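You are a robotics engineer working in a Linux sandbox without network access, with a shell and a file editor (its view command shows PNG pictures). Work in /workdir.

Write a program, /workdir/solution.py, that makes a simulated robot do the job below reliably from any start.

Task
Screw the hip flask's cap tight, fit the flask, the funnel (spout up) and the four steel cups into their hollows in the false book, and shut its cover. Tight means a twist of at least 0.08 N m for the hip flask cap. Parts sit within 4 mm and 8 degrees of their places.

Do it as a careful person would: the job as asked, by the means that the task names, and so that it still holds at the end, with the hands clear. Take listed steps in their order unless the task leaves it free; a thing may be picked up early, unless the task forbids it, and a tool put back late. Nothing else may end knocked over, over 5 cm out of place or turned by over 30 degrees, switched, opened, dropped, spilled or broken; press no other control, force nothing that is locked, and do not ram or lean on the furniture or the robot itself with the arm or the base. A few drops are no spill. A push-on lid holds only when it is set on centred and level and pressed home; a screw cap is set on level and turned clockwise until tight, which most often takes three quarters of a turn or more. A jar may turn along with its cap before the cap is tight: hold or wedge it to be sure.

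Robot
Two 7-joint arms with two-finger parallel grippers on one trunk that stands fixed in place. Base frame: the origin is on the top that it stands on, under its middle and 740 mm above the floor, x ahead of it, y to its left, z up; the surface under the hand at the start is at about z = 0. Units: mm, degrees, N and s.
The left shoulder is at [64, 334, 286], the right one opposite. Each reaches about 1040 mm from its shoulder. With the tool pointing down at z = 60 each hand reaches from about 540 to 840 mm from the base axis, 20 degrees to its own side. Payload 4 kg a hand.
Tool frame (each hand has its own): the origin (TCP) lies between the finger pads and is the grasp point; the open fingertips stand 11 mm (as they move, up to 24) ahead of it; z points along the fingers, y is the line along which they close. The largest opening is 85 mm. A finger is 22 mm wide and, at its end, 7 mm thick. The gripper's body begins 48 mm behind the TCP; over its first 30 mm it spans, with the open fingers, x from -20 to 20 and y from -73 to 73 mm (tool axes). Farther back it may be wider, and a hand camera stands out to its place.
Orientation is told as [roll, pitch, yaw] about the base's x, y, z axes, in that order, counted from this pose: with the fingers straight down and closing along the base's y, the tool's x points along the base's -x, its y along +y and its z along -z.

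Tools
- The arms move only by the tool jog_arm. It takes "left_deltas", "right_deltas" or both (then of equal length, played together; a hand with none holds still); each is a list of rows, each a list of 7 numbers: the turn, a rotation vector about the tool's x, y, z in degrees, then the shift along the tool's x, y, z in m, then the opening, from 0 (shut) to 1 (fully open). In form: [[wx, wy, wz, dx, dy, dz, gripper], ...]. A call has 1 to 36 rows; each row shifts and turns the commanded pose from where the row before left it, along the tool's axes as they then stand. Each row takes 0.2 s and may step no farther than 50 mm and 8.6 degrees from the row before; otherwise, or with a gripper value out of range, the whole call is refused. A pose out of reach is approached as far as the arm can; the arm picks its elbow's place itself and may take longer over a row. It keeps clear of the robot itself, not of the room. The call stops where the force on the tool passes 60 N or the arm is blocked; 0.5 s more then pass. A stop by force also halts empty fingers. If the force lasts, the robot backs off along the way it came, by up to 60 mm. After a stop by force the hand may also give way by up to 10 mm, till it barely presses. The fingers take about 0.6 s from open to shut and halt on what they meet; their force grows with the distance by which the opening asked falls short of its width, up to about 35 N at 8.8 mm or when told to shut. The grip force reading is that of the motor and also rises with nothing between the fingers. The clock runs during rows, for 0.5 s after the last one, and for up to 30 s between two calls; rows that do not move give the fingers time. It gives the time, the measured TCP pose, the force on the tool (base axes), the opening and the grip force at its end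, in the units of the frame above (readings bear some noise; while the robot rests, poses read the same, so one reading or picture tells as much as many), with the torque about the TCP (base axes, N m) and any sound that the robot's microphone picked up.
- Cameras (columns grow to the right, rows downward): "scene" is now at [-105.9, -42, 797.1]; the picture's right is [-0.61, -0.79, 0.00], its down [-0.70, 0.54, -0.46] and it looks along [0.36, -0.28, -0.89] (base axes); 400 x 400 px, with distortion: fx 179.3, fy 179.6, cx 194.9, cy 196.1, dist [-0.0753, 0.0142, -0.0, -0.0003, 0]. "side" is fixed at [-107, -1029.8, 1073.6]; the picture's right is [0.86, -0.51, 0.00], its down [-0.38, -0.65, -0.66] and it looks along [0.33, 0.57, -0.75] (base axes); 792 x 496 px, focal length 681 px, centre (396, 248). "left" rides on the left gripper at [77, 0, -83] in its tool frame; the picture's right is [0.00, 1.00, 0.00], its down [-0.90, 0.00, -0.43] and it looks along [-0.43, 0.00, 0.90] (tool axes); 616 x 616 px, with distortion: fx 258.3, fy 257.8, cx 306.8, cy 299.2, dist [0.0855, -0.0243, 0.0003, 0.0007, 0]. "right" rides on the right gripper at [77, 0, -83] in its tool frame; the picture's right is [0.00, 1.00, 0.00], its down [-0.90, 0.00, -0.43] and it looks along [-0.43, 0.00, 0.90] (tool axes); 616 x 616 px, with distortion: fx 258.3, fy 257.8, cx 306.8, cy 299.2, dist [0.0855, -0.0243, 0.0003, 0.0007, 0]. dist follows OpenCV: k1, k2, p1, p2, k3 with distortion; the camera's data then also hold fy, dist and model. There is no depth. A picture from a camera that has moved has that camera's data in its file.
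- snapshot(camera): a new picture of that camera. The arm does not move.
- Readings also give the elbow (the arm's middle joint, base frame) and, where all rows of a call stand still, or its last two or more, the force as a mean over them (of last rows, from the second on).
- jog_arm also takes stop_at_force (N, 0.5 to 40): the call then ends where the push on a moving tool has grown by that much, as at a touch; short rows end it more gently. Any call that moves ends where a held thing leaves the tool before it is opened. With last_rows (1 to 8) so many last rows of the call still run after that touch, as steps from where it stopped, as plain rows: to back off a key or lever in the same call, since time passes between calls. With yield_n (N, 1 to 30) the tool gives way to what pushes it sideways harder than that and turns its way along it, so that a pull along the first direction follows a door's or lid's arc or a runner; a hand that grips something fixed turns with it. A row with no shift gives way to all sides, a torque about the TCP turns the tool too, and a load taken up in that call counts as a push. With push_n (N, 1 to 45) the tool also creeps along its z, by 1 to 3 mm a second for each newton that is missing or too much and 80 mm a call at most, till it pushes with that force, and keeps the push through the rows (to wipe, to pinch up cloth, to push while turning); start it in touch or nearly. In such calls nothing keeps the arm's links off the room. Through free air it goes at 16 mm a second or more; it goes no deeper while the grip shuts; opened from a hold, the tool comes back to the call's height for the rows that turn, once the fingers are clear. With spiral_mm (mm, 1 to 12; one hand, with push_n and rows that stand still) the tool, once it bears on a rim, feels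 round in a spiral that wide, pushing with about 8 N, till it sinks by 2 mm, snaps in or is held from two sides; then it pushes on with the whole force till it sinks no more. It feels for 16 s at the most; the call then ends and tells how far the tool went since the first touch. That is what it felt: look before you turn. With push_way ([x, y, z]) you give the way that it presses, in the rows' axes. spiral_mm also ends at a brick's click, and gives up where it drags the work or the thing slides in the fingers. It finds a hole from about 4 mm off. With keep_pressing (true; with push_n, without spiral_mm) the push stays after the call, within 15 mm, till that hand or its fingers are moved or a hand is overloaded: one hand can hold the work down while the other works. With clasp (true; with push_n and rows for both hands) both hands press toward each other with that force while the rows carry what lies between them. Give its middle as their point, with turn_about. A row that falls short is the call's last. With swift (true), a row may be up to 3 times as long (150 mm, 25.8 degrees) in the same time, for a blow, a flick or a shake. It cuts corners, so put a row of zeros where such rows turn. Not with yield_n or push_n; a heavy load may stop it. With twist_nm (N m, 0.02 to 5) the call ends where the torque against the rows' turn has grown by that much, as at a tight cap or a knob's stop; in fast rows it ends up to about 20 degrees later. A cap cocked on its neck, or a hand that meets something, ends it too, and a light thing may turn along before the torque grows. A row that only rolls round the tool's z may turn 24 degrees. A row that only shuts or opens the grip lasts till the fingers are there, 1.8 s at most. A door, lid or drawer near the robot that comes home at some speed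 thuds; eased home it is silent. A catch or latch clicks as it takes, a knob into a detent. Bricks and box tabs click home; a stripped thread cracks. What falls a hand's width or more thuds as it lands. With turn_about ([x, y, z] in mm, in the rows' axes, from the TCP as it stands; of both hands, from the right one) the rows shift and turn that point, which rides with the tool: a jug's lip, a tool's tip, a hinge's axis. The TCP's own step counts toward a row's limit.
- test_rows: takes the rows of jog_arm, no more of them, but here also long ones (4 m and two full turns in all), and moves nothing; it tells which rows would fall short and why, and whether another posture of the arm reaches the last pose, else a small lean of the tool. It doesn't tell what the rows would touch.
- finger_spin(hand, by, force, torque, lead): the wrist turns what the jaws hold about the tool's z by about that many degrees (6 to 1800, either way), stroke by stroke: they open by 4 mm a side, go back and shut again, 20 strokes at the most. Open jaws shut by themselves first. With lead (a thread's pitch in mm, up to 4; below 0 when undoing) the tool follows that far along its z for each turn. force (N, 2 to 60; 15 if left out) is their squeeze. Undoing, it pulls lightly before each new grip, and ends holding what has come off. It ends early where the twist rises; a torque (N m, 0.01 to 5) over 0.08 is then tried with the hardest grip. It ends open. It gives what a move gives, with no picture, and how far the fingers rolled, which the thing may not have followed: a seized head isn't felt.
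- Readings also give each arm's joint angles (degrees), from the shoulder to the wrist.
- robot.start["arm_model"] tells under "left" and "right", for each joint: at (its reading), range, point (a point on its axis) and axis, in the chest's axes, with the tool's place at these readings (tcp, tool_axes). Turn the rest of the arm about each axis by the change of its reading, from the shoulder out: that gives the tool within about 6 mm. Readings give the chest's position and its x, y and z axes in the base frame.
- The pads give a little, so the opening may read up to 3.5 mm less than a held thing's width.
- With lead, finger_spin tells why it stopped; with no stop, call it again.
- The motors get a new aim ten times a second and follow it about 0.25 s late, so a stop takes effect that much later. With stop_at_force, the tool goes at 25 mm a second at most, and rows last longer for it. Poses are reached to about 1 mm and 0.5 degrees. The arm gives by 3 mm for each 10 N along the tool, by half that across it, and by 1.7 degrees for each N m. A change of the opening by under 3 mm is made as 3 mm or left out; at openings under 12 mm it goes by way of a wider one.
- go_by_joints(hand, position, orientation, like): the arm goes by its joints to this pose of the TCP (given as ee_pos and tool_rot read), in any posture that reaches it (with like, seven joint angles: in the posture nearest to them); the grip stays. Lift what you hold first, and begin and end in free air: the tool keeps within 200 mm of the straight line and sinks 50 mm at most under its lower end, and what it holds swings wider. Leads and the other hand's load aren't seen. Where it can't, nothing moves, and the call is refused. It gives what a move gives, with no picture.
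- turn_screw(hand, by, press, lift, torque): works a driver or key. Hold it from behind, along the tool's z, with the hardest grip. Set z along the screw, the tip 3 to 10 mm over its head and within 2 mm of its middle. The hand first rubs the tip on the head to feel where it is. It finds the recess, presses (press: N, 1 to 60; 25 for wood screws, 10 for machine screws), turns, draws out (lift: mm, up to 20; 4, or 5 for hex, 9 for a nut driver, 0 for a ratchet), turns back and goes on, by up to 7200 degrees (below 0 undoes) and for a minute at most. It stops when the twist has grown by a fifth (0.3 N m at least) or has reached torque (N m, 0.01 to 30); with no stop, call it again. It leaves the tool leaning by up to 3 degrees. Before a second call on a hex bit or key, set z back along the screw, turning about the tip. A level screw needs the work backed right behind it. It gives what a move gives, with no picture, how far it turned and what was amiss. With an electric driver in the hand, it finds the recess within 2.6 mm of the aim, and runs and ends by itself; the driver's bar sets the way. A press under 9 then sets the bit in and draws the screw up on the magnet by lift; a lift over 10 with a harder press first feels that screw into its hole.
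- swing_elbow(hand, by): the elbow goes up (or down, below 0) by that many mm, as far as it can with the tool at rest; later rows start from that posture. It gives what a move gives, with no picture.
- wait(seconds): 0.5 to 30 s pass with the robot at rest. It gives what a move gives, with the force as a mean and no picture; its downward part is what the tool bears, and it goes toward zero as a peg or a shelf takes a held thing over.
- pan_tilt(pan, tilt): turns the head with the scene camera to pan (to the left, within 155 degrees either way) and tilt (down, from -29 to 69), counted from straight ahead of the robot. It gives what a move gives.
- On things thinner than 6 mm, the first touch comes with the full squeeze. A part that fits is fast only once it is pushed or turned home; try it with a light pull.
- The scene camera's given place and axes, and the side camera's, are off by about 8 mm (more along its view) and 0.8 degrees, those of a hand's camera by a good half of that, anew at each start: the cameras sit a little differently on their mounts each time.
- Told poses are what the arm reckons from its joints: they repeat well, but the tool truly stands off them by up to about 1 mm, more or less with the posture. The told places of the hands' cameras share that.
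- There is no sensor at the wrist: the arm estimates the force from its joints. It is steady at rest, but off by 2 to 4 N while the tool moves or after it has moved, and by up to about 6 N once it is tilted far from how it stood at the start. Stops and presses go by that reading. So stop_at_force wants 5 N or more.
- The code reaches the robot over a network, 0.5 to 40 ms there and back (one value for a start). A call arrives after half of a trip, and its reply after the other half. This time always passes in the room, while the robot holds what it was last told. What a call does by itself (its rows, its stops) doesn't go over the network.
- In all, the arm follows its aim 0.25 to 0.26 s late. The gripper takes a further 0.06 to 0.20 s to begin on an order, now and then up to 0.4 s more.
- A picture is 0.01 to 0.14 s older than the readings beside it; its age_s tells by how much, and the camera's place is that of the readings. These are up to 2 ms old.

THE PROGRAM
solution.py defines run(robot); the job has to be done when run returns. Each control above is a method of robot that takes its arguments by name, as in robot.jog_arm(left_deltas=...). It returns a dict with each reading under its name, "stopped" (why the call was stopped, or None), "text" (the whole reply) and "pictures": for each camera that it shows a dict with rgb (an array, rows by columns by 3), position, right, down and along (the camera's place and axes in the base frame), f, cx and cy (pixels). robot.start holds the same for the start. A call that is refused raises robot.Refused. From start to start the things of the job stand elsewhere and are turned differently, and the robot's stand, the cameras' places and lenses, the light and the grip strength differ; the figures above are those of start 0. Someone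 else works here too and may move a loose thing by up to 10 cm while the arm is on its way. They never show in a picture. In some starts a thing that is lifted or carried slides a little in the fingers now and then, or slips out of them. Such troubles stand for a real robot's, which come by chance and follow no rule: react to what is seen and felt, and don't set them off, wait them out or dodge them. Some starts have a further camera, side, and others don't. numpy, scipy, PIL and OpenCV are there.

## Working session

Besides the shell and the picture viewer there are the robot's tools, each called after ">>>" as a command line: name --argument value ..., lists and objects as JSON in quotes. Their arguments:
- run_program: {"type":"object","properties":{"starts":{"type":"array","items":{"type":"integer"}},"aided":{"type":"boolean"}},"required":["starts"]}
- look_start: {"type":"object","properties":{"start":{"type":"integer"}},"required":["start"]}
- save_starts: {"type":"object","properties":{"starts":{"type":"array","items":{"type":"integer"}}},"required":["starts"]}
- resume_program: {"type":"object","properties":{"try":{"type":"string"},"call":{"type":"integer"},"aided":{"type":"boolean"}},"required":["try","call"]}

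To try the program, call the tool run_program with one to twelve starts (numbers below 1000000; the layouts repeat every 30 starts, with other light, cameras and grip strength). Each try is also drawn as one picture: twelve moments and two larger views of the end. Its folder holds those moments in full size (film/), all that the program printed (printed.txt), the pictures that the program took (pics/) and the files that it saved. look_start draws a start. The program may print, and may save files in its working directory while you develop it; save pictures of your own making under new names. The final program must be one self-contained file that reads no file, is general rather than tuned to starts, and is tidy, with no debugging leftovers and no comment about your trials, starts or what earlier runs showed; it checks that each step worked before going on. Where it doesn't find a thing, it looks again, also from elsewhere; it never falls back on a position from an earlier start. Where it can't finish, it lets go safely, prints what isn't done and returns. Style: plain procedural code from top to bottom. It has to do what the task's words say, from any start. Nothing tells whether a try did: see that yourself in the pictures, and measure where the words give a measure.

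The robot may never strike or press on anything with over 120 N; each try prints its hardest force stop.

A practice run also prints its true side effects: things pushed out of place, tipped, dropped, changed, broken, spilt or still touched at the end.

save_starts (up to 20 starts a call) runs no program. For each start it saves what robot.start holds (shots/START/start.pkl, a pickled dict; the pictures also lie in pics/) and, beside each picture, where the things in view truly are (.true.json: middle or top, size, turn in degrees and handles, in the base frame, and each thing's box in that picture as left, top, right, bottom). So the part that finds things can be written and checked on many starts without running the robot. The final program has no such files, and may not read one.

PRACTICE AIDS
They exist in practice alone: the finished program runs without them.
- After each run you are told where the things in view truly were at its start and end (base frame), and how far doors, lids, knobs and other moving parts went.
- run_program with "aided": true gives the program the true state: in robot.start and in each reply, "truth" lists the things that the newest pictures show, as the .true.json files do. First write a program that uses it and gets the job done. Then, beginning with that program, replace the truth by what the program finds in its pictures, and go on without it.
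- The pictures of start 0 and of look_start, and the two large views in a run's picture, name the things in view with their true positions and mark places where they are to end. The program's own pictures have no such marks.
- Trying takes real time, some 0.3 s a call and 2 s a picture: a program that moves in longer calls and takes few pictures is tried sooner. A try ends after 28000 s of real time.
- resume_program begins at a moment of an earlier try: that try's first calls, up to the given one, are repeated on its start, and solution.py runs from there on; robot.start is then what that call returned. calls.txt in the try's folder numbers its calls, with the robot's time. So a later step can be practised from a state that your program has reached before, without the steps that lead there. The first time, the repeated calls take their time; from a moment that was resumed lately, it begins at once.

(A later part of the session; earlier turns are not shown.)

```bash
cd /workdir && cat src/45_things.py src/50_find.py
```

```text
# ---------------------------------------------------------------- the things

def part(profile, core=(0.0, 0.0), lines=None):
    """A solid about the z axis: the rectangle of half sizes core, grown at each height of the profile by its radius.

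    lines are the heights and radii at which an edge shows, if not those of the profile.
    """
    return Record(profile=np.array(profile, float), core=np.array(core), lines=profile if lines is None else lines)


NECK_TOP, CAP_SEAT, CAP_HEIGHT, PITCH = 106.0, 95.8, 15.0, 2.0
FLASK_BODY = part([(0, 5), (94.4, 5)], (23.8, 4.8), [(0, 5), (15.8, 5), (77.6, 5), (94.4, 5)])
SHAPES = {
    "cup": [part([(0, 13.2), (37, 18.6)], lines=[(0, 13.2), (37, 17.6)])],
    "funnel": [part([(0, 19.2), (8.6, 19.2), (23.4, 4.4), (37.8, 4.4)], lines=[(0, 19.2), (8.6, 19.2), (23.4, 4.4), (37.8, 2.8)])],
    "cap": [part([(0, 9.2), (CAP_HEIGHT, 9.2)], lines=[(0, 7.4), (0, 9.2), (CAP_HEIGHT, 8.6)])],
    "flask": [FLASK_BODY, part([(94.4, 6.3), (NECK_TOP, 6.3)], lines=[(94.4, 6.3), (NECK_TOP, 6.3), (NECK_TOP, 4.8)])],
    "capped flask": [FLASK_BODY, part([(CAP_SEAT, 9.2), (CAP_SEAT + CAP_HEIGHT, 9.2)])],
}
PARTS = ["flask", "cap", "funnel"] + ["cup"] * 4

# The ways in which each thing can rest on a level top, with its middle over the origin. The first is upright.
MIDDLE = {"cup": 18.5, "funnel": 13.0, "cap": 7.5, "flask": 47.0, "capped flask": 47.0}
LEANS = {"cup": (0, 180, 82.5), "funnel": (0, 116.5), "cap": (0, 180, 90), "flask": (0, 90), "capped flask": (0, 90)}


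def new_thing(kind, pose, views=(), hollow=None):
    """While a thing is held, grip is the tool's pose in its frame, and first_grip what that was when the fingers shut.

    hollow is its pose in the book once it is packed.
    """
    return Record(kind=kind, pose=pose, views=list(views), grip=None, first_grip=None, slides=0, hollow=hollow)


def middle_of(thing):
    return apply(thing.pose, (0, 0, MIDDLE[thing.kind]))


def ring(core, radius, spacing):
    """Points round a rounded rectangle at z = 0, and the outward direction at each."""
    points, normals = [], []
    count = max(round(1.6 * radius / spacing), 1)
    for quarter in range(4):
        out = turn("z", 90 * (quarter + (np.arange(count) + 0.5) / count))[:, :3, 0]
        corner = np.sign(out[0]) * (*core, 0)
        side, back = turn("z", 90 * quarter)[:3, :2].T * [[1], [-1]]
        along = np.arange(spacing / 2, 2 * core[1 - quarter % 2], spacing)[:, None]
        points += [corner + radius * out, corner + radius * side + along * back]
        normals += [out, side + 0 * along]
    return np.vstack(points), np.vstack(normals)


def hull_points(kind):
    return np.vstack([ring(p.core, radius, 3.0)[0] + z * UP for p in SHAPES[kind] for z, radius in p.profile])


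def skin_points(kind, spacing):
    """Points all over a thing's sides."""
    rings = []
    for p in SHAPES[kind]:
        heights = np.linspace(p.profile[0, 0], p.profile[-1, 0], int(np.ptp(p.profile[:, 0]) / spacing) + 2)
        rings += [ring(p.core, np.interp(z, *p.profile.T), spacing)[0] + z * UP for z in heights]
    return np.vstack(rings)


def resting(kind, lean):
    pose = turn("x", lean) @ shift(z=-MIDDLE[kind])
    return shift(z=-apply(pose, hull_points(kind))[:, 2].min()) @ pose


def inside(kind, points):
    result = np.zeros(points.shape[:-1], bool)
    for p in SHAPES[kind]:
        radius = np.interp(points[..., 2], *p.profile.T, left=-1, right=-1)
        result |= length(np.maximum(np.abs(points[..., :2]) - p.core, 0)) < radius - 0.1
    return result


def thing_solids(thing, pose=None):
    bodies = []
    for p in SHAPES[thing.kind]:
        for (low, a), (high, b) in zip(p.profile, p.profile[1:]):
            radius = max(a, b) if abs(a - b) < 6 else (a + b) / 2
            bodies.append(solid((thing.pose if pose is None else pose) @ shift(z=(low + high) / 2),
                                (*(p.core + radius), (high - low) / 2), radius, "thing"))
    return bodies


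def thing_spheres(kind):
    """Small spheres along a thing's rims, as rows of x, y, z, radius."""
    rims = [ring(p.core, radius - 3, 11.0)[0] + np.clip(z, 4.5, p.profile[-1, 0] - 3) * UP
            for p in SHAPES[kind] for z, radius in p.profile]
    return np.pad(np.vstack(rims), ((0, 0), (0, 1)), constant_values=3.0)


def load_spheres(thing):
    """A held thing's spheres in the tool frame."""
    spheres = thing_spheres(thing.kind)
    return np.c_[apply(inverse(thing.grip), spheres[:, :3]), spheres[:, 3]]


def outline(kind, viewer, spacing=3.5):
    """The edges of a thing that show from a place in its frame: points, and the edge's direction at each."""
    points, along = [], []
    for p in SHAPES[kind]:
        gap = spacing * (2 if p.core.any() else 0.6 if kind == "cap" else 1)
        for z, radius in p.lines:
            around, out = ring(p.core, radius, gap)
            points.append(around + z * UP)
            along.append(np.cross(UP, out))
        out = turn("z", np.arange(1.5, 360, 3))[:, :3, 0]
        rims = [np.sign(out) * (*p.core, 0) + radius * out + z * UP for z, radius in p.profile]
        for low, high in zip(rims, rims[1:]):
            facing = np.sum(np.cross(np.cross(UP, out), high - low) * (viewer - low), 1) > 0
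            for i in np.flatnonzero(facing != np.roll(facing, 1)):
                shares = np.arange(gap / 2, length(high[i] - low[i]), gap)[:, None]
                points.append(low[i] + shares * unit(high[i] - low[i]))
                along.append(unit(high[i] - low[i]) + 0 * shares)
    points, along = np.vstack(points), np.vstack(along)
    on_the_way = points + unit(viewer - points) * np.array([1, 2.5, 5, 9, 14, 20, 28, 40])[:, None, None]
    shows = ~inside(kind, on_the_way).any(0)
    if kind == "cup" and length(viewer) < 170 and viewer[2] > 45:
        # From close by, the cup's floor shows through its mouth.
        floor, out = ring((0, 0), 11.9, spacing)
        at_mouth = floor + (viewer - floor) * 35.5 / (viewer[2] - 1.5)
        points, along = np.vstack([points, floor + 1.5 * UP]), np.vstack([along, np.cross(UP, out)])
        shows = np.r_[shows, length(at_mouth[:, :2]) < 16.5]
    return points[shows], along[shows]


# ---------------------------------------------------------------- finding the things

def edge_field(view, blur):
    """For each pixel, the doubled direction across the edge there, about 1 long on a clear edge's middle line."""
    if blur not in view.fields:
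        smooth = cv2.GaussianBlur(view.colour, (0, 0), 0.6) * np.float32([1, 1.3, 0.7])
        across, down = cv2.Scharr(smooth, -1, 1, 0) / 32, cv2.Scharr(smooth, -1, 0, 1) / 32
        xx, yy, xy = np.sum(across ** 2, -1), np.sum(down ** 2, -1), np.sum(across * down, -1)
        strength = np.sqrt(xx + yy) + 1e-6
        field = np.stack([xx - yy, 2 * xy], -1) / (strength * np.sqrt(2 * cv2.GaussianBlur(xx + yy, (0, 0), 2) + 0.04 ** 2))[..., None]
        view.fields[blur] = cv2.GaussianBlur(field, (0, 0), blur) if blur else field
    return view.fields[blur]


def edges_in_sight(kind, pose, views, bodies):
    """For each view that shows a fair part of the thing: the view, and the points and directions of the edges."""
    sights = []
    for view in views:
        points, along = outline(kind, apply(inverse(pose), eye(view)))
        shows = in_sight(view, apply(pose, points), bodies[id(view)])
        if shows.mean() > 0.25:
            sights.append((view, apply(pose, points[shows]), along[shows] @ pose[:3, :3].T))
    return sights


def agreement(sights, changes, blur):
    """How well the edges fit the pictures after each of the small changes of pose: about 0 by chance, 1 at best."""
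    total, count = np.zeros(len(changes)), 6.0
    for view, points, along in sights:
        x, y = unit(project(view, points + 0.1 * along) - project(view, points)).T
        field = sample(edge_field(view, blur), project(view, apply(changes, points).astype(np.float32)))
        total += field[..., 0] @ (y * y - x * x) - field[..., 1] @ (2 * x * y)
        count += len(points)
    return total / count


def screens_near(place, views, without=()):
    """For each view, the bodies that may hide something near the place."""
    things = [body for thing in W.things if not any(thing is other for other in without) for body in thing_solids(thing)]
    return {id(view): [body for body in view.screens + things if hidden(eye(view), place, [body], 70)[0]] for view in views}


def refine(kind, pose, views, bodies, axes, spread, stiffness=0.0):
    """Climb to the best fit nearby, by shifts and turns along the axes of the given frame that are about spread large."""
    spread = np.array(spread, float)
    wide = np.stack(combinations(*[np.linspace(-2, 2, 2 * int(size / step) + 1) * (size >= step)
                                   for size, step in zip(spread, (0.6, 0.6, 0.6, 2, 2, 2))]), -1)
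    near = np.stack(combinations(*[(-1 / max(size, 1), 0, 1 / max(size, 1)) if size else (0,) for size in spread]), -1)
    found, start, score = np.zeros(6), pose, 0.0
    for rounds, blur in (([wide, near, near / 2], 1.2), ([near / n for n in (2, 2, 4, 4, 8, 16)], 0)):
        sights = edges_in_sight(kind, pose, views, bodies)
        for tries in rounds:
            steps = found + tries
            poses = axes @ nudge(steps * spread) @ inverse(axes) @ start
            scores = agreement(sights, poses @ inverse(pose), blur)
            best = np.argmax(scores - (stiffness + 1e-6) * np.sum(steps ** 2, 1))
            found, score = steps[best], scores[best]
        pose = poses[best]
    return pose, score


def rough_fits(kind, poses, shifts, views, bodies, count=3):
    """The few best of the poses, each moved by whichever of the shifts suits it best."""
    scores = np.array([agreement(edges_in_sight(kind, pose, views, bodies), shifts, 1.2) for pose in poses])
    return [shifts[np.argmax(scores[i])] @ poses[i] for i in np.argsort(-scores.max(1))[:count]]


def fit_resting(kind, lean, place, views, bodies, reach=21.0):
    """The best pose near a place of a thing that rests there in the given way, and its score."""
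    is_round = "flask" not in kind and lean % 180 == 0
    yaws = [0] if is_round else np.arange(0, 360 if lean else 180, 10 if "flask" in kind else 20)
    shifts = shift(*combinations(*[np.arange(-reach, reach + 1, 3)] * 2))
    fits = [refine(kind, pose, views, bodies, frame(apply(pose, MIDDLE[kind] * UP)), (1.5, 1.5, 0, 0, 0, 0 if is_round else 4))
            for pose in rough_fits(kind, frame(place) @ turn("z", yaws) @ resting(kind, lean), shifts, views, bodies)]
    return max(fits, key=lambda fit: fit[1])


def mouth_shows(pose, views):
    """How clearly the pictures show the cap's mouth, a bright rim round a dark hole, at the lower end of a pose."""
    rim, hole = (apply(pose, circle_edge(0, 0, radius, 0)[0]) for radius in (8.1, 6.0))
    total = 0.0
    for view in views:
        sight = pose[:3, 3] - eye(view)
        facing = unit(sight) @ pose[:3, 2]
        if facing > 0.45 and in_sight(view, rim, view.screens).all():
            contrast = sample(view.colour, project(view, rim)) - sample(view.colour, project(view, hole))
            total += (np.median(contrast[:, 0]) - 0.2) * (600 * facing / length(sight)) ** 2
    return total


def neck_shows(kind, pose, views):
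    """How well the edges of the flask's neck alone fit the pictures."""
    sights = []
    for view, points, along in edges_in_sight(kind, pose, views, {id(view): view.screens for view in views}):
        on_neck = apply(inverse(pose), points)[:, 2] > CAP_SEAT + 1
        sights.append((view, points[on_neck], along[on_neck]))
    return agreement(sights, shift(*combinations(*[(-1, -0.5, 0, 0.5, 1)] * 2)), 0).max()


def set_right_way_round(thing, views, doubt=0.0):
    """Cap and flask look much alike end for end: reverse the pose if the pictures say so. Tells whether they did."""
    reverse = thing.pose @ shift(z=2 * MIDDLE[thing.kind]) @ turn("y", 180)
    gain = 0.0
    if thing.kind == "cap":
        gain = mouth_shows(reverse, views) - mouth_shows(thing.pose, views)
    elif "flask" in thing.kind and thing.pose[2, 2] < 0.8:
        gain = neck_shows(thing.kind, reverse, views) - neck_shows(thing.kind, thing.pose, views)
    if gain > doubt:
        thing.pose = reverse
    return gain > doubt


def fit_held(thing, view):
    """The best pose of a held thing, and its score. That it has slid between the pads is believed only on clear evidence."""
    pads, half = view.tool @ shift(z=16), W.reading[view.name + "_width"] / 2
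    view = Record(**{**vars(view), "blind": view.blind & view.blind.all(1, keepdims=True)})
    bodies = screens_near(pads[:3, 3], [view], [thing])
    bodies[id(view)] += [block(view.tool, (-12, 12), (side * (half + 0.8), side * (half + 15)), (-70, fingertip(2 * half)))
                         for side in (-1, 1)]
    taken, reach = view.tool @ inverse(thing.first_grip), 26 if "flask" in thing.kind else 10
    x, z = combinations(np.arange(-reach, reach + 1, 2), np.arange(-8, 13, 2))
    turned = pads @ turn("y", np.arange(-20, 21, 4)) @ inverse(pads) @ taken
    slid = rough_fits(thing.kind, turned, pads @ shift(x, 0, z) @ inverse(pads), [view], bodies, 5)
    spread = (0.8, 0.59, 1.1, 3 if thing.kind in ("cup", "funnel") else 1, 2.5, 0)
    fits = [refine(thing.kind, pose, [view], bodies, pads, spread, 0.02 if pose is taken else 0.002) for pose in [taken] + slid]
    counts = [1 + sum(len(sight[1]) for sight in edges_in_sight(thing.kind, pose, [view], bodies)) for pose, _ in fits]
    doubt = 0.25 if thing.kind == "cap" else 0.1
    return fits[np.argmax([fit[1] * min(counts[i] / counts[0], 1) - doubt * (i > 0) for i, fit in enumerate(fits)])]


def oddness(view, points):
    """How much the picture changes along the wood's grain at the points of a grid laid along it; NaN if unseen."""
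    colour = ndimage.gaussian_filter(sample(view.colour, project(view, points)), (0.8, 0.8, 0), order=(1, 0, 0))
    odd = np.clip(length(colour * [1, 1.5, 0.7]) * 12 - 0.25, 0, 1)
    seen = in_sight(view, points) & (length(points - eye(view)) < 600)
    coarse = hidden(eye(view), points[::2, ::2], view.screens + [block(W.book, (-90, 90), (-122, 122), (0, WALL_TOP))], 6)
    seen &= ~np.kron(coarse, np.ones((2, 2), bool))[:len(seen), :seen.shape[1]]
    seen = ndimage.binary_erosion(seen, iterations=2)
    share = ndimage.gaussian_filter(seen.astype(float), 4)
    return np.where(share > 0.6, ndimage.gaussian_filter(odd * seen, 4), np.nan)


def odd_places(views, pitch=2.5):
    """Places on the table where the pictures show something other than wood, the clearest first."""
    corners = apply(turn("z", -W.grain) @ W.table, [(x, y, 0) for x in W.table_x for y in W.table_y])
    points = grid_points(turn("z", W.grain), *np.c_[corners.min(0), corners.max(0)][:2], pitch, 14)
    for view in views:
        if "odd" not in view.fields:
            view.fields["odd"] = oddness(view, points)
    odd = np.ma.masked_invalid([view.fields["odd"] for view in views])
    odd = np.exp(np.ma.log(odd + 0.02).mean(0)).filled(0) * (inland(points) > 5)
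    peaks = (odd == ndimage.maximum_filter(odd, 13)) & (odd > 0.07)
    return points[peaks][np.argsort(-odd[peaks])] * (1, 1, 0)


def best_views(place, views, count=4):
    """The views that show a place best."""
    around = place + np.array([(0, 0, 15), (15, 0, 5), (-15, 0, 5), (0, 15, 5), (0, -15, 5)])
    views = [view for view in views if in_sight(view, around, view.screens).sum() > 3]
    views.sort(key=lambda view: length(eye(view) - place))
    return [view for view in views[:count] if length(eye(view) - place) < 620]


def identify(place, views, choices):
    """Of the choices of kind and lean, the thing that best fits the pictures of a place, and its score."""
    views = best_views(place, views)
    bodies, found = screens_near(place, views), (None, 0.0)
    taken = [body for thing in W.things for body in thing_solids(thing)] + book_solids() + stand_solids()
    for kind, lean in choices if views else ():
        pose, score = fit_resting(kind, lean, place, views, bodies, 48 if "flask" in kind else 27)
        thing = new_thing(kind, pose, [view for view in views if in_sight(view, apply(pose, hull_points(kind)), view.screens).mean() > 0.6])
        room = min(inland(middle_of(thing)) + 25 * ("flask" not in kind), *(distance_to(body, middle_of(thing)) for body in taken))
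        if score > found[1] and thing.views and room > 5:
            set_right_way_round(thing, views)
            found = thing, score
    return found


def missing():
    kinds = list(W.parts)
    for thing in W.things:
        kinds.remove(thing.kind)
    return kinds


def explained(place, within=22):
    return any(distance_to(body, place + 12 * UP) < within for thing in W.things for body in thing_solids(thing))
```

```bash
cd /workdir && cat src/20_motion.py src/75_cover.py
```

```text
# ---------------------------------------------------------------- moving

def rows_along(start, poses, opening, stride):
    """Rows for jog_arm that lead in straight lines from start through the poses."""
    rows = []
    for pose in poses:
        step = step_between(start, pose)
        count = int(np.ceil(max(length(step[:3]) / stride, length(step[3:]) / 8.4, 1e-6)))
        stations = nudge(np.linspace(0, 1, count + 1)[:, None] * step)
        for part in step_between(stations[:-1], stations[1:]):
            rows.append([*part[3:].tolist(), *(part[:3] / 1000).tolist(), float(opening / FULL_OPENING)])
        start = pose
    return rows


def take_reading(hand, reply):
    """Keep a reply's readings. Gives why the call fell short, if it did."""
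    W.reading = reply
    why = reply["stopped"] or next((key + ": " + str(reply[key]) for key in reply if "out of reach" in key), None)
    if why:
        W.aim[hand] = tool_pose(hand)
    for side, thing in W.held.items():
        if thing is not None:
            before, thing.pose = middle_of(thing), tool_pose(side) @ inverse(thing.grip) if side == hand else thing.pose
            if reply[side + "_width"] < max(W.grip[side].width - 6, 1):
                W.last_seen += list(np.linspace(before, middle_of(thing), 6))
                lose(thing, "has slipped out of the fingers")
    return why


def jog(hand, poses, stride=45.0, rest=0, **options):
    """Move through the poses and stand still for some rows. Gives why the move fell short, if it did."""
    poses = list(poses) + [poses[-1]] * rest
    rows = rows_along(W.aim[hand], poses, W.opening[hand], stride)
    W.aim[hand] = poses[-1]
    for first in range(0, len(rows), 36):
        why = take_reading(hand, W.robot.jog_arm(**{hand + "_deltas": rows[first:first + 36]}, **options))
        if why:
            return why
    return None


def move(hand, poses, stride=45.0, rest=0, **options):
    why = jog(hand, poses, stride, rest, **options)
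    if why:
        raise Trouble(f"the {hand} hand did not get there: {why}")


def correct(hand):
    """Have the next move make up for how far the joints have stuck short of their aim."""
    W.aim[hand] = W.aim[hand] @ nudge(step_between(W.aim[hand], tool_pose(hand)) * [0.8, 0.8, 0.8, 0.5, 0.5, 0.5])


def set_opening(hand, opening):
    """Open or shut the fingers. Gives the width that they then have."""
    W.opening[hand] = float(np.clip(opening, 0, FULL_OPENING))
    jog(hand, [W.aim[hand]], rest=1)
    return W.reading[hand + "_width"]


def robot_accepts(hand, poses):
    """Whether the robot itself reckons that it gets through the poses."""
    poses = np.array(poses)[np.unique(np.linspace(len(poses) - 1, 0, 34).round().astype(int))]
    steps = step_between(np.concatenate([W.aim[hand][None], poses[:-1]]), poses)
    rows = [[*step[3:].tolist(), *(step[:3] / 1000).tolist(), float(W.opening[hand] / FULL_OPENING)] for step in steps]
    try:
        return "fall short" not in W.robot.test_rows(**{hand + "_deltas": rows})["text"]
    except W.robot.Refused:
        return False


def joint_line(hand, a, b):
    """Postures on the straight way from a to b, one for each row of a move."""
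    fine = np.linspace(a, b, 9)
    poses = forward(hand, fine)
    steps = step_between(poses[:-1], poses[1:])
    count = max(8 * length(steps[:, :3]).max() / 42, 8 * length(steps[:, 3:]).max() / 8, effort(a, b) * 4, 1)
    return np.linspace(a, b, int(np.ceil(count)) + 1)[1:]


def raised(hand, joints, height, radius, upright=False):
    """A posture like the given one with the hand up at a height and the wrist within a radius of the arm's foot."""
    pose = forward(hand, joints)
    pose[2, 3] = max(pose[2, 3], height)
    if upright:
        pose = shift(*W.shoulder[hand][:2]) @ turn("z", joints[0]) @ shift(radius, 0, height) @ hand_down(180 - joints[5])
    wrist = apply(pose, (0, 0, -HAND_LENGTH)) - W.shoulder[hand]
    far = np.sqrt(max(715.0 ** 2 - wrist[2] ** 2, 1))
    out = length(wrist[:2])
    pose[:2, 3] += unit(wrist[:2]) * (min(out, far, radius) - out)
    joints = joints + wrap(solve(hand, pose, 0 if upright else joints[3]) - joints)
    return np.clip(joints, JOINT_LOW, JOINT_HIGH)


def way_through(hand, stops):
    return np.vstack([joint_line(hand, a, b) for a, b in zip(stops, stops[1:]) if effort(a, b) > 1e-3] or [stops[-1]])


def detour(start, goal, margin_of):
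    """Stops between two postures, found by growing a tree of random clear steps from each till the two can be joined.

    The longer that takes, the narrower the steps may be.
    """
    trees = [[start]], [[goal]]
    for count in range(700):
        own, other, least = trees[count % 2], trees[1 - count % 2], min(3 - count / 20, 0)
        near = own[W.dice.integers(len(own))][-1] if count % 3 == 0 else start + W.dice.random(6) * (goal - start)
        wish = W.dice.normal(near - (0, 10, 0, 0, 0, 0), 35 * W.dice.random(6)).clip(JOINT_LOW, JOINT_HIGH)
        branch = min(own, key=lambda stops: effort(stops[-1], wish))
        stop = branch[-1] + (wish - branch[-1]) / max(effort(branch[-1], wish) / W.dice.uniform(0.2, 0.9), 1)
        if margin_of([branch[-1], stop]) >= least:
            own.append(branch + [stop])
            rest = min(other, key=lambda stops: effort(stops[-1], stop))
            if margin_of([stop, rest[-1]]) >= least:
                stops = (own[-1] + rest[::-1])[::1 - 2 * (count % 2)]
                for i in range(len(stops) - 2, 0, -1):
                    if margin_of([stops[i - 1], stops[i + 1]]) >= least:
                        del stops[i]
                return stops
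    return None


def clear_ways(hand, goal, patient):
    """Runs of postures that lead to the goal clear of everything, the lowest path first."""
    start, bodies, opening = joints_now(hand), obstacles(hand), min(W.reading[hand + "_width"], FULL_OPENING)
    load = None if W.held[hand] is None else load_spheres(W.held[hand])
    at_ends = clearance(hand, np.array([start, goal]), opening, bodies, load)
    ends = forward(hand, np.array([start, goal]))[:, :3, 3]

    def margin_of(stops):
        way = way_through(hand, stops)
        before = np.vstack([stops[0], way[:-1]])
        tested = np.vstack([before + share * (way - before) for share in (0.33, 0.67, 1)])
        places = forward(hand, tested)[:, :3, 3]
        wanted = np.minimum(22, np.min(at_ends - 2 + 0.12 * length(places[:, None] - ends), 1))
        room = clearance(hand, tested, opening, bodies, load)
        astray = (places[:, 2] < min(ends[:, 2].min() - 8, 70)) | (inland(places) < min(inland(ends).min() - 80, -250))
        overhang = 0 if load is None else np.clip(min(inland(ends).min(), 70) - 10 - inland(places), 0, 140) / 20
        return np.min(np.where((room < np.minimum(wanted, 3)) | astray, -99, np.minimum(room - wanted, 0) - overhang))

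    routes = [[(height, 999)] for height in (0, 130, 180, 240, 320)] + [[(240, 330)], [(320, 330)]]
    routes += [[(first, 999), (height, 185, True)] for height in (200, 330) for first in (130, height)]
    narrow = []
    for route in routes:
        stops = [start, *(raised(hand, start, *leg) for leg in route), *(raised(hand, goal, *leg) for leg in route[::-1]), goal]
        margin = margin_of(stops)
        if margin >= 0:
            yield way_through(hand, stops)
        elif margin > -8:
            narrow.append((margin, stops))
    for _, stops in sorted(narrow, key=lambda route: -route[0]):
        yield way_through(hand, stops)
    stops = detour(start, goal, margin_of) if patient else None
    if stops:
        yield way_through(hand, stops)


def go_by_joints(hand, joints):
    """Go to exactly this posture. Tells whether the robot agreed to."""
    pose = forward(hand, joints)
    angles = Rotation.from_matrix((pose @ inverse(hand_down()))[:3, :3]).as_euler("xyz", degrees=True)
    try:
        reply = W.robot.go_by_joints(hand=hand, position=pose[:3, 3].tolist(), orientation=angles.tolist(),
                                     like=(JOINT_SIGNS[hand] * np.insert(joints, 2, 0)).tolist())
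    except W.robot.Refused:
        return False
    W.aim[hand] = pose
    why = take_reading(hand, reply)
    if why:
        raise Trouble(f"the {hand} arm did not get into its posture: {why}")
    return True


def tidy_elbow(hand, slack=70.0):
    """Bring the elbow back up to where the plans expect it."""
    if length(elbow_frame(hand, joints_now(hand))[:3, 3] - W.reading[hand + "_elbow"]) > slack:
        W.reading = W.robot.swing_elbow(hand=hand, by=300)


def try_travel(hand, goal, patient=True):
    """Go through free air to a posture. Tells whether there was a way.

    Rows leave the elbow free to stray, so with the elbow near the wall the arm goes by its joints, in short hops.
    """
    for way in clear_ways(hand, goal, patient):
        if robot_accepts(hand, forward(hand, way)):
            near_wall = distance_to(W.walls[0], elbow_frame(hand, way)[:, :3, 3]).min() < 270
            for part in np.array_split(way, int(np.ceil(len(way) / (8 if near_wall else 30)))):
                if not (near_wall and go_by_joints(hand, part[-1])):
                    move(hand, forward(hand, part), 49.0, rest=1)
                    tidy_elbow(hand)
            return True
        tidy_elbow(hand, 30)
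    return False


def travel(hand, goal):
    if not in_range(goal) or not try_travel(hand, goal):
        raise Trouble(f"there is no clear way for the {hand} hand")


# ---------------------------------------------------------------- the cover

FORK_OPENING = 40.0


def other_cover_angle():
    """The cover stays put wide open, and by the friction of its hinge also upright."""
    return COVER_UPRIGHT if W.cover > 120 else COVER_OPEN


def fork_poses(start, end, place, heading, swivel, steepness, flip):
    """Tool poses in which the open fingers, astride an edge of the cover, swing it from one angle to another.

    The edge's place and outward heading are in the cover's frame. The finger on the cover's lower side bears it.
    """
    angle = np.linspace(start, end, int(abs(end - start) / 4) + 2)
    bearing = np.interp(angle, (74, 88) if end < start else (97, 112), (1, -1))
    angle, bearing = np.r_[start, angle, end], np.r_[0.3 * bearing[0] * (start > 120), bearing, bearing[-1] * (end < 20)]
    lean = np.interp(angle, (3.5, 90, 90 + 1300 / steepness), (52, 28 - steepness, -steepness))
    swivel = swivel - 0.45 * heading * np.sin(np.radians(angle))
    depth = np.interp(angle, (3.5, 5, 8, 12), (5, 6, 10, 14)) - 9 * np.abs(np.sin(np.radians(swivel)))
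    edge = cover_frame(angle) @ shift(*place) @ turn("z", heading) @ turn("y", -lean)
    tips = edge @ shift(-depth, 0, bearing * (FORK_OPENING / 2 - 2)) @ turn("z", swivel)
    poses = tips @ pointing((0, 0, 0), (-1, 0, 0), (0, 0, flip)) @ shift(z=-fingertip(FORK_OPENING))
    if end < 20:
        poses[-1] = frame(9 * (W.book @ turn("z", heading))[:3, 0]) @ poses[-1]
    return np.array([poses[0] @ shift(z=-45), *poses, poses[-1] @ shift(z=-45)])


def plan_swing(end):
    """Ways to swing the cover to an angle, as (cost, hand, poses, first posture), the best first."""
    edges = [((COVER_WIDTH, y), 0) for y in (-85, -40, 40, 85)] + [((155, 122 * side), 90 * side) for side in (-1, 1)]
    plans = []
    for hand in OTHER:
        bodies = [body for body in grip_obstacles(hand) if body.name not in ("book", "cover")]
        for (place, heading), swivel, steepness, flip in product(edges, (-40, -20, 0, 20, 40), (28, 42), (-1, 1)):
            poses = fork_poses(W.cover, end, place, heading, swivel, steepness, flip)
            joints, able = follow(hand, poses)
            if able:
                room = clearance(hand, joints, FORK_OPENING, bodies).min()
                cost = effort(joints_now(hand), joints[0]) + 3 * strain(joints).max() + (abs(swivel) + 3 * steepness) / 10 + abs(heading) / 45
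                if room > 4:
                    plans.append((cost + 40 / room + change_cost(hand), hand, poses, joints[0]))
    return sorted(plans, key=lambda plan: plan[0])


def cover_angle(views):
    """The angle at which the cover's red border fits the pictures best, and the share of it that does."""
    points, inward = polygon_edge([(40, -122), (COVER_WIDTH, -122), (COVER_WIDTH, 122), (40, 122)], 0, 6)
    points, inward = points[inward[:, 0] < 0.5], inward[inward[:, 0] < 0.5]
    angles = np.arange(0, COVER_OPEN + 0.1, 0.25)
    border, ahead, outside = (apply(cover_frame(angles), points + 1.5 * inward + step) for step in (0, np.cross(UP, inward), -inward))
    found, count = 0, 12
    for view in views:
        red = cv2.GaussianBlur(view.colour @ np.float32([0, -1, 2]), (0, 0), 0.7)
        red = np.clip((red - np.median(red[view.blind == 0])) / 0.15 - 1, 0, 1)
        pixels, normals = edge_normals(view, border, ahead - border, outside - border)
        beside = pixels + normals * (2 + 5 * view.focal[0] / length(border - eye(view)))[..., None]
        shows = in_sight(view, border, [body for body in view.screens if body.name not in ("book", "cover")])
        shows &= np.abs(unit(apply(inverse(cover_frame(angles)), eye(view))[:, ::2])[:, 1:]) > 0.15
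        found, count = found + np.sum((sample(red, pixels) - sample(red, beside)) * shows, 1), count + shows.sum(1)
    return angles[np.argmax(found / count)], np.max(found / count)


def check_cover(hand):
    """Measure the angle at which the cover now stands."""
    views, face = [], cover_frame(W.cover)[:3, 2] * (1 if W.cover < 80 else -1)
    for _ in range(4):
        views.append(look_at(hand, apply(cover_frame(W.cover), (110, 0, 0)) + 6 * face, 280, views, face=face))
        angle, share = cover_angle(views)
        if share > 0.4 and (len(views) > 1 or abs(angle - W.cover) < 5):
            W.cover, W.cover_known = angle, True
            if angle > 80:
                look_at(hand, apply(W.book, (0, 0, INSERT_TOP)), 240)
            return
    raise Trouble("the cover is not to be seen")


def swing_cover(end):
    empty_hands()
    for _, hand, poses, first in plan_swing(end)[:10]:
        use(hand)
        set_opening(hand, FORK_OPENING)
        if try_travel(hand, first) and robot_accepts(hand, poses[1:]):
            W.cover_known = False
            move(hand, poses[1:3], 12)
            move(hand, poses[3:-4], 14)
            W.cover = end
            move(hand, poses[-4:-1], 3, rest=1)
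            move(hand, poses[-1:], 20)
            return check_cover(hand)
    if end > 20 or W.cover < 120:
        raise Trouble("no hand can swing the cover")
    swing_cover(COVER_UPRIGHT)
    return swing_cover(end)


def press_cover(hand, force):
    """Press the cover home with the shut fingers. Gives the height at which they found it."""
    y, yaw, tilt = combinations((0, -60, 60), np.arange(0, 360, 30), (0, -15, 15, -30, 30))
    poses = W.book @ shift(60, y, 95) @ hand_down(yaw, tilt) @ shift(z=-fingertip(0))
    poses = poses[follow(hand, shift(z=[0, -50])[None] @ poses[:, None])[1]]
    set_opening(hand, 0)
    joints, costs = posture_costs(hand, poses)
    pose = poses[go_to_best(hand, joints, costs + angle_between(poses[:, :3, 2], -UP) / 4, "over the cover")]
    jog(hand, [shift(z=-46 - 0.35 * force) @ pose], 4, stop_at_force=force)
    height = apply(tool_pose(hand), [(x, 0, fingertip(0)) for x in (-11, 11)])[:, 2].min()
    move(hand, [pose], 12)
    return height


def shut_cover():
    if W.cover > 20:
        swing_cover(COVER_AJAR)
    hand = nearest_hand()
    use(hand)
    for force in (10, 40):
        if press_cover(hand, force) < HINGE[2] + 4.5:
            W.cover, W.shut = 0.0, True
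            return
    raise Trouble("the cover does not shut")
```

```bash
cd /workdir && cat dev/off.py dev/pv.py dev/sol_drop.py dev/sol_dev.py; cat dev/lg.sh; ls runs | tail -20
```

```text
import sys,pickle,time,glob; sys.path.insert(0,'/workdir')
import full
from full import *
from lay import load
np.set_printoptions(precision=1,suppress=True,linewidth=170)
def init(r):
    W.reading=r;W.mount={h:np.eye(4) for h in OTHER}
    W.shoulder={'left':np.array([60,330,285.8]),'right':np.array([60,-330,285.8])};W.head=np.array([-150,-20,800.])
    W.aim={h:tool_pose(h) for h in OTHER};W.opening={h:85. for h in OTHER};W.held={h:None for h in OTHER}
    W.things=[];W.walls=[];W.clutter=[];W.cover=150.;W.book=None
def tile(ims,cols,name):
    H=max(i.shape[0] for i in ims);Wd=max(i.shape[1] for i in ims)
    ims=[np.pad(i,((0,H-i.shape[0]),(0,Wd-i.shape[1]),(0,0))) for i in ims]
    while len(ims)%cols: ims.append(ims[0]*0)
    cv2.imwrite(f'/workdir/v/{name}.png',np.vstack([np.hstack(ims[i:i+cols]) for i in range(0,len(ims),cols)]))
def yaw_of(T): return np.degrees(np.arctan2(T[1,0],T[0,0]))
def loadrun(path,upto=None):
    if not path.startswith('/'): path=glob.glob(f'/workdir/runs/{path}')[0]
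    P,S=pickle.load(open(path+'/pics.pkl','rb'));init(P[0]['reading']);W.__dict__.update(S);V=[]
    mount=W.mount
    for d in P[:upto]:
        d['rgb']=cv2.imdecode(d['rgb'],1);W.reading=d['reading'];W.cover=d['cover'];W.book=d['book'];W.things=d['things'] if isinstance(d['things'],list) else [];W.mount=d.get('mount',mount)
        v=make_view(d['cam'],d);v.truth=d['truth'];v.tag=d['tag'];v.reading=d['reading'];v.d=d;v.book=d['book'];V.append(v)
    W.views=V;W.book=S['book'] if upto is None else W.book;return V
def small(v,n=300): return cv2.resize(v.rgb[...,::-1],(n,n),interpolation=cv2.INTER_AREA)
KIND={'hip flask':'flask','hip flask cap':'cap','small steel funnel':'funnel','steel cup':'cup'}
def truths(V):
    D={}
    for v in V:
        for t in v.truth or []:
            if t['name'] in KIND: D[(t['name'],round(t['centre'][0]/10),round(t['centre'][1]/10))]=t
    return list(D.values())
def crop(v,kind,pose,n=200,half=None,draw=True):
    c=apply(pose,MIDDLE[kind]*UP);p=project(v,c);half=half or (70 if 'flask' in kind else 35)
    r=half*v.focal[0]/max(apply(inverse(camera(v)),c)[2],50);s=n/2/r
    M=np.array([[s,0,n/2-s*p[0]],[0,s,n/2-s*p[1]]]);im=cv2.warpAffine(v.rgb[...,::-1].copy(),M,(n,n),flags=cv2.INTER_CUBIC)
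    if draw:
        pts=apply(pose,outline(kind,apply(inverse(pose),eye(v)))[0]);ok=in_sight(v,pts,v.screens)
        for q,o in zip(project(v,pts)@M[:,:2].T+M[:,2],ok): cv2.circle(im,np.clip(q*16,-9999,99999).round().astype(int).tolist(),16,(0,255,0) if o else (0,0,255),-1,cv2.LINE_AA,4)
    return im
def recal(V):
    h=V[0].name;U=[v for v in V if v.name==h and fit_book([v],W.book,(4,3))[1]>120];W.book=fit_book(U,W.book,(4,3,2,2),h)[0]
def state(run,idx):
    d=pickle.load(open(f'/workdir/runs/{run}/pics.pkl','rb'))[0][idx]
    full.begin(Record(start=d['reading']));vars(W).update(d['state']);W.things=d['things']
    W.held={h:(W.things[d['held'][h][0]] if d['held'][h] else None) for h in OTHER}
def calls(run): return pickle.load(open(f'/workdir/runs/{run}/calls.pkl','rb'))
# pv.py RUN idx... : pictures with the believed outlines
from off import *
V=loadrun(sys.argv[1]);ims=[]
for i in map(int,sys.argv[2:]):
    v=V[i];W.mount=v.d['mount'];im=v.rgb[...,::-1].copy()
    for t in v.d['things']:
        p=apply(t.pose,outline(t.kind,apply(inverse(t.pose),eye(v)))[0])
        for q,o in zip(project(v,p),in_sight(v,p,v.screens)): cv2.circle(im,np.clip(q*16,-9999,99999).round().astype(int).tolist(),14,(0,255,0) if o else (0,0,255),-1,cv2.LINE_AA,4)
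    cv2.putText(im,f'{i} {v.tag[-3:-1]}',(5,20),0,.6,(255,0,0),2)
    n=616 if len(sys.argv)<5 else 420;ims.append(cv2.resize(im,(n,n),interpolation=cv2.INTER_AREA))
tile(ims,min(3,len(ims)),'a')
# practice harness: the fingers are opened on purpose over the book, to exercise the recovery
import sys; sys.path.insert(0,'/workdir/dev')
from rec import *
_travel=full.travel;DONE=[];SEEN=[]
def travel(hand,goal):
    t=W.held[hand];n=len(undone())
    if t is not None and W.tight and length(forward(hand,goal)[:2,3]-W.book[:2,3])<130 and n not in DONE:
        DONE.append(n);dice=np.random.default_rng(int(W.reading['time']*10))
        _travel(hand,goal)
        for _ in range(50):
            p=apply(W.book,(dice.uniform(-70,75),dice.uniform(-100,100),0));d=(p-middle_of(t))*(1,1,0)
            T=frame(d+15*UP)@W.aim[hand];q=solve(hand,T,goal[3])
            if length(d)>25 and in_range(q) and clearance(hand,q[None],85,obstacles(hand),load_spheres(t))[0]>3: break
        else: return
        rows=rows_along(W.aim[hand],[shift(z=15)@W.aim[hand],T],W.opening[hand],30)
        rows[-1][6]=(W.grip[hand].width+12)/85;rows+=[[0]*6+[rows[-1][6]]]*4
        W.robot.jog_arm(**{hand+'_deltas':rows});W.aim[hand]=T;log('DROP',t.kind);W.opening[hand]=0;move(hand,[shift(z=30)@T],rest=3)
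    _travel(hand,goal)
full.travel=travel
def run(robot): guarded(full.run,robot)
import sys; sys.path.insert(0,'/workdir/dev')
from rec import *
def run(robot): guarded(full.run,robot)
# lg.sh RUN from to
awk -v a=${2:-0} -v b=${3:-9999} '$1>=a && $1<=b' /workdir/runs/$1/log.txt | grep -v "identify\|refit_cam" | sed "s/take_reading //; s/check_//; s/{'stopped': //; s/(right hand): //; s/(left hand): //; s/  */ /g; s/capped flask/G/; s/plan_carry/PLAN/" | cut -c1-${4:-190}
027_start7
028_start14
029_start0
029_start14
029_start3
029_start7
030_start13
030_start5
031_start0
031_start1
031_start15
031_start28
031_start29
031_start4
031_start7
031_start8
032_start17
032_start20
032_start22
032_start25
```

```bash
cd /workdir && grep -h "sits_in\|DROP\|fit_fallen" runs/032_start25/log.txt | cut -c1-170 | head -60; grep -h "sits_in" runs/031_start1/log.txt | cut -c1-170; cat dev/rec.py
```

```text
277.6 DROP capped flask
321.0 sits_in_hollow capped flask 0.18 False 
321.0 fit_fallen capped flask 0.63 [  4 -46  27] err[ 0.  -0.6 -0.7] tilt 89/90 pics 37 (71s)
396.7 DROP funnel
457.1 sits_in_hollow funnel 0.41 False 
457.1 fit_fallen funnel 0.41 [-28  75  21] err[-117.4 -121.4  -14. ] tilt 3/17 pics 55 (20s)
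520.2 sits_in_hollow funnel 0.47 True 
540.5 DROP cup
608.1 sits_in_hollow cup 0.19 False 
608.1 sits_in_hollow cup 0.22 False 
608.1 sits_in_hollow cup 0.16 False 
608.1 sits_in_hollow cup 0.19 False 
608.1 fit_fallen cup 0.65 [-35 -58  46] err[ 0.1  0.1 -0.1] tilt 55/55 pics 79 (12s)
667.6 DROP cup
729.7 sits_in_hollow cup 0.22 False 
729.7 sits_in_hollow cup 0.14 False 
729.7 sits_in_hollow cup 0.09 False 
729.7 fit_fallen cup 0.65 [-23  37  36] err[-0.6 -1.2  0.1] tilt 4/0 pics 97 (12s)
811.0 DROP cup
839.4 sits_in_hollow cup 0.22 False 
839.4 sits_in_hollow cup 0.11 False 
839.4 fit_fallen cup 0.61 [15 74 33] err[ 0.1 -1.3 -0.1] tilt 83/82 pics 114 (13s)
1000.3 DROP cup
1060.2 sits_in_hollow cup 0.16 False 
1060.2 fit_fallen cup 0.30 [48 30 56] err[-4.3  0.9  4.1] tilt 49/31 pics 137 (11s)
1085.6 fit_fallen cup 0.36 [-227  -81  160] err[ 217.4 -166.1  136.5] tilt 91/0 pics 140 (11s)
1253.1 sits_in_hollow cup 0.13 False 
1253.1 fit_fallen cup 0.63 [44 27 52] err[0.6 0.1 0.3] tilt 30/31 pics 167 (21s)
1326.3 sits_in_hollow cup 0.46 True 
1326.3 sits_in_hollow cup 0.52 True 
1326.3 sits_in_hollow capped flask 0.54 True 
1326.3 sits_in_hollow funnel 0.39 True 
1326.3 sits_in_hollow cup 0.56 True 
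1326.3 sits_in_hollow cup 0.52 True 
# dev wrapper: records every picture with readings, truth and program state
import copy,sys,pickle,time,traceback; sys.path.insert(0,'/workdir')
import full
from full import *
np.set_printoptions(precision=1,suppress=True,linewidth=170)
CALLS=[];NC=[0];PICS=[];TRUTH={}
def yaw_of(T): return np.degrees(np.arctan2(T[1,0],T[0,0]))
class Spy:
    def __init__(s,r): s.r=r;s.start=r.start;s.Refused=r.Refused
    def __getattr__(s,n):
        def f(**k):
            NC[0]+=1
            try: o=getattr(s.r,n)(**k)
            except s.Refused as e: print('   REFUSED',n,e);raise
            if n=='test_rows' and 'fall short' in o['text']: log('TEST',len(list(k.values())[0]),o['text'][-200:].replace('\n',' '))
            if n in('go_by_joints','swing_elbow'): log(n,k['hand'],'->',o['time'])
            if 'left_elbow' in o:
                CALLS.append((NC[0],n,{a:b for a,b in o.items() if a not in('pictures','text','arm_model')},{h:W.held[h] and W.held[h].kind for h in OTHER}));slides(o)
            if n=='snapshot':
                d=dict(o['pictures'][k['camera']]);d['rgb']=cv2.imencode('.png',np.asarray(d['rgb']))[1]
                d.update(cam=k['camera'],truth=o.get('truth'),reading={a:b for a,b in W.reading.items() if a not in('pictures','truth','arm_model')},
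                  book=W.book,cover=W.cover,tag=[f.name for f in traceback.extract_stack()[-6:-2]],things=[Record(**{**vars(t),'views':[]}) for t in W.things],held={h:[i for i,t in enumerate(W.things) if t is W.held[h]] for h in OTHER},mount=dict(W.mount),grips=copy.deepcopy(W.grip),call=NC[0],
                  state=copy.deepcopy({a:b for a,b in vars(W).items() if a not in('robot','reading','things','held','book_views','truth')}))
                PICS.append(d);W.truth=o.get('truth')
            return o
        return f
def save():
    pickle.dump(CALLS,open('calls.pkl','wb'))
    pickle.dump((PICS,{k:getattr(W,k) for k in('mount','table','table_x','table_y','grain','walls','book') if hasattr(W,k)}),open('pics.pkl','wb'))
def guarded(main,robot):
    t=time.time()
    try: main(Spy(robot))
    except Exception: print(traceback.format_exc()[-900:])
    save();print('real',round(time.time()-t),'sim',W.reading['time'])
KIND={'hip flask':'flask','hip flask cap':'cap','small steel funnel':'funnel','steel cup':'cup'}
def true_thing(t):
    k=KIND[t['name']];half={'flask':53,'cap':7.5,'funnel':19,'cup':18.5}[k]
    T=turn('z',t['yaw'])@turn('x',t['tilt']);T=frame(t['centre'])@T@shift(z=-half)
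    return new_thing(k,T)
def all_truth():
    D={}
    for p in PICS:
        for t in p['truth'] or []:
            if t['name'] in KIND: D[(t['name'],round(t['centre'][0]/10),round(t['centre'][1]/10))]=t
    return [true_thing(t) for t in D.values()]

def err(t):
    T=[x for x in (getattr(W,'truth',None) or []) if KIND.get(x['name'])==t.kind.split()[-1]]
    if not T: return ''
    c=apply(t.pose,UP*{'flask':53,'cap':7.5,'funnel':19,'cup':18.5}[t.kind.split()[-1]]);x=min(T,key=lambda x:length(c-x['centre']))
    return f"err{c-x['centre']} tilt {angle_between(t.pose[:3,2],UP):.0f}/{x['tilt']}"
def extra(r): return {k:str(v).replace('stopped in row','row').replace('the force on the tool changed by as much as was asked','FORCE').split('; the commanded')[0] for k,v in r.items() if not k.startswith(('left_','right_','chest','head','text','truth','pictures','time','stopped in','arm_model','hardest','stops so')) and 'allow a turn' not in k and v}
def show(h,tag='',*a):
    r=W.reading;print(tag,r['time'],r[h+'_ee_pos'],'F',r[h+'_wrist_force'],'Tz',r[h+'_wrist_torque'][2],'w',r[h+'_width'],extra(r) or '',*a)
LOG=[]
def log(*a): LOG.append(' '.join(map(str,(W.reading['time'],)+a)));open('log.txt','a').write(LOG[-1]+'\n')
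SCORES=[]
def hook(name,after):
    f=getattr(full,name)
    def g(*a,**k):
        t=time.time()
        try: r=f(*a,**k)
        except Trouble as e: log(name,'TROUBLE',e,np.round(SCORES[-2:],2).tolist());raise
        m=after(r,*a,**k)
        if m is not None: log(name,m,f'({time.time()-t:.0f}s)' if time.time()-t>2 else '')
        return r
    setattr(full,name,g);globals()[name]=g
hook('refine',lambda r,*a,**k:SCORES.append(r[1]))
hook('check_resting',lambda r,h,t:f"{t.kind} {np.round(SCORES[-2:],2).tolist()} {err(t)}")
hook('check_held',lambda r,h:f"{SCORES[-1]:.2f} w{W.reading[h+'_width']} {step_between(W.held[h].grip,W.grip[h].pose)[[0,1,2,4]]} {err(W.held[h])} pic{len(PICS)-1}")
hook('plan_carry',lambda r,t,*a,**k:'NONE' if np.isinf(r.cost) else f"{t.kind} {np.int32(t.pose[:3,3])} {r.hand} tilt {r.grip.tilt} w{r.grip.width} cost {r.cost:.0f} cover {r.cover:.0f} final {r.final} to {np.int32(r.target[:3,3])}")
hook('identify',lambda r,p,v,c:f"{np.int32(p[:2])} {r[0].kind} {angle_between(r[0].pose[:3,2],UP):.0f} {r[1]:.2f} n{len(r[0].views)}" if r[0] and r[1]>.36 else None)
hook('note_grip',lambda r,h,t,g,p:REL.clear() or log('take',h,t.kind,'tilt',g.tilt,'w',W.reading[h+'_width']))
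#{W.reading[h+'_width']} f{W.reading[h+'_finger_force']}")
hook('take_reading',lambda r,h,rep:f"{h} {rep[h+'_ee_pos']} {extra(rep)}" if extra(rep) else None)
hook('find_things',lambda r,*a:f"missing {missing()} pics {len(PICS)}")
hook('fit_fallen',lambda r,k,v,s:f"{k} {r[1]:.2f} {np.int32(apply(inverse(W.book),middle_of(r[0])))} {err(r[0])} pics {len(PICS)}")
hook('swing_cover',lambda r,e:f"{r} {e}")
hook('refit_camera',lambda r,h:f"{h} {step_between(np.eye(4),W.mount[h])}")
hook('meeting',lambda r,*a:f"{np.int32(r[0][:3,3])} tilt {r[1].tilt} w{r[1].width}")
hook('detour',lambda r,a,b,m:f"{'NOWAY' if r is None else len(r)} {a} {b}")

hook('cover_angle',lambda r,v:f"{r[0]} {r[1]:.2f}")
hook('press_cover',lambda r,h,f:f"{r:.1f}")
hook('sits_in_hollow',lambda r,t,v,l:f"{t.kind} {SCORES[-1]:.2f} {r}")
hook('back_off',lambda r:'')
hook('tighten_cap',lambda r:str([(t['centre'][2],t['yaw']) for t in W.truth or [] if 'flask' in t['name']]))
hook('set_cap_on',lambda r,h,f,c:f"z{c.pose[2,3]:.1f} "+str([(t['centre'][2],t['yaw']) for t in W.truth or [] if 'flask' in t['name']]))
hook('fit_held',lambda r,*a:SCORES.append(r[1]))
def checkpoint(name):
    for v in W.book_views+[v for t in W.things for v in t.views]: v.fields.clear()
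    pickle.dump({k:v for k,v in vars(W).items() if k!='robot'},open(f'/workdir/dev/ck_{name}.pkl','wb'));print('CHECKPOINT',name,NC[0])
def restore(name,robot):
    vars(W).update(pickle.load(open(f'/workdir/dev/ck_{name}.pkl','rb')));W.robot=robot
hook('start_cap',lambda r:f"{np.round(SCORES[-2:],2).tolist()}")
hook('set_down',lambda r,h,t,b:f"{h} {np.int32(t[:3,3])}")

REL={}
def slides(o):
    for h in OTHER:
        t=W.held[h]
        if t is None or o[h+'_finger_force']<8: REL.pop(h,None);continue
        T=frame(o[h+'_ee_pos'],Rotation.from_euler('xyz',o[h+'_tool_rot'],degrees=True).as_matrix())@hand_down()
        X=[x for x in o.get('truth') or [] if KIND.get(x['name'])==t.kind.split()[-1]]
        if not X: continue
        x=min(X,key=lambda x:length(T[:3,3]-x['centre']));r=np.r_[apply(inverse(T),x['centre']),x['tilt']-angle_between((T@inverse(t.first_grip))[:3,2],UP)]
        if h in REL and (length(r[:3]-REL[h][:3])>2.5 or abs(r[3]-REL[h][3])>4): log('SLIDE',t.kind,r-REL[h],'down',-T[2,:3],'w',o[h+'_width'])
        REL[h]=r
def revive(run,idx,robot):
    d=pickle.load(open(f'/workdir/runs/{run}/pics.pkl','rb'))[0][idx]
    full.begin(Record(start=d['reading']));vars(W).update(d['state']);W.robot=robot;W.things=d['things']
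    W.held={h:(W.things[d['held'][h][0]] if d['held'][h] else None) for h in OTHER}
```

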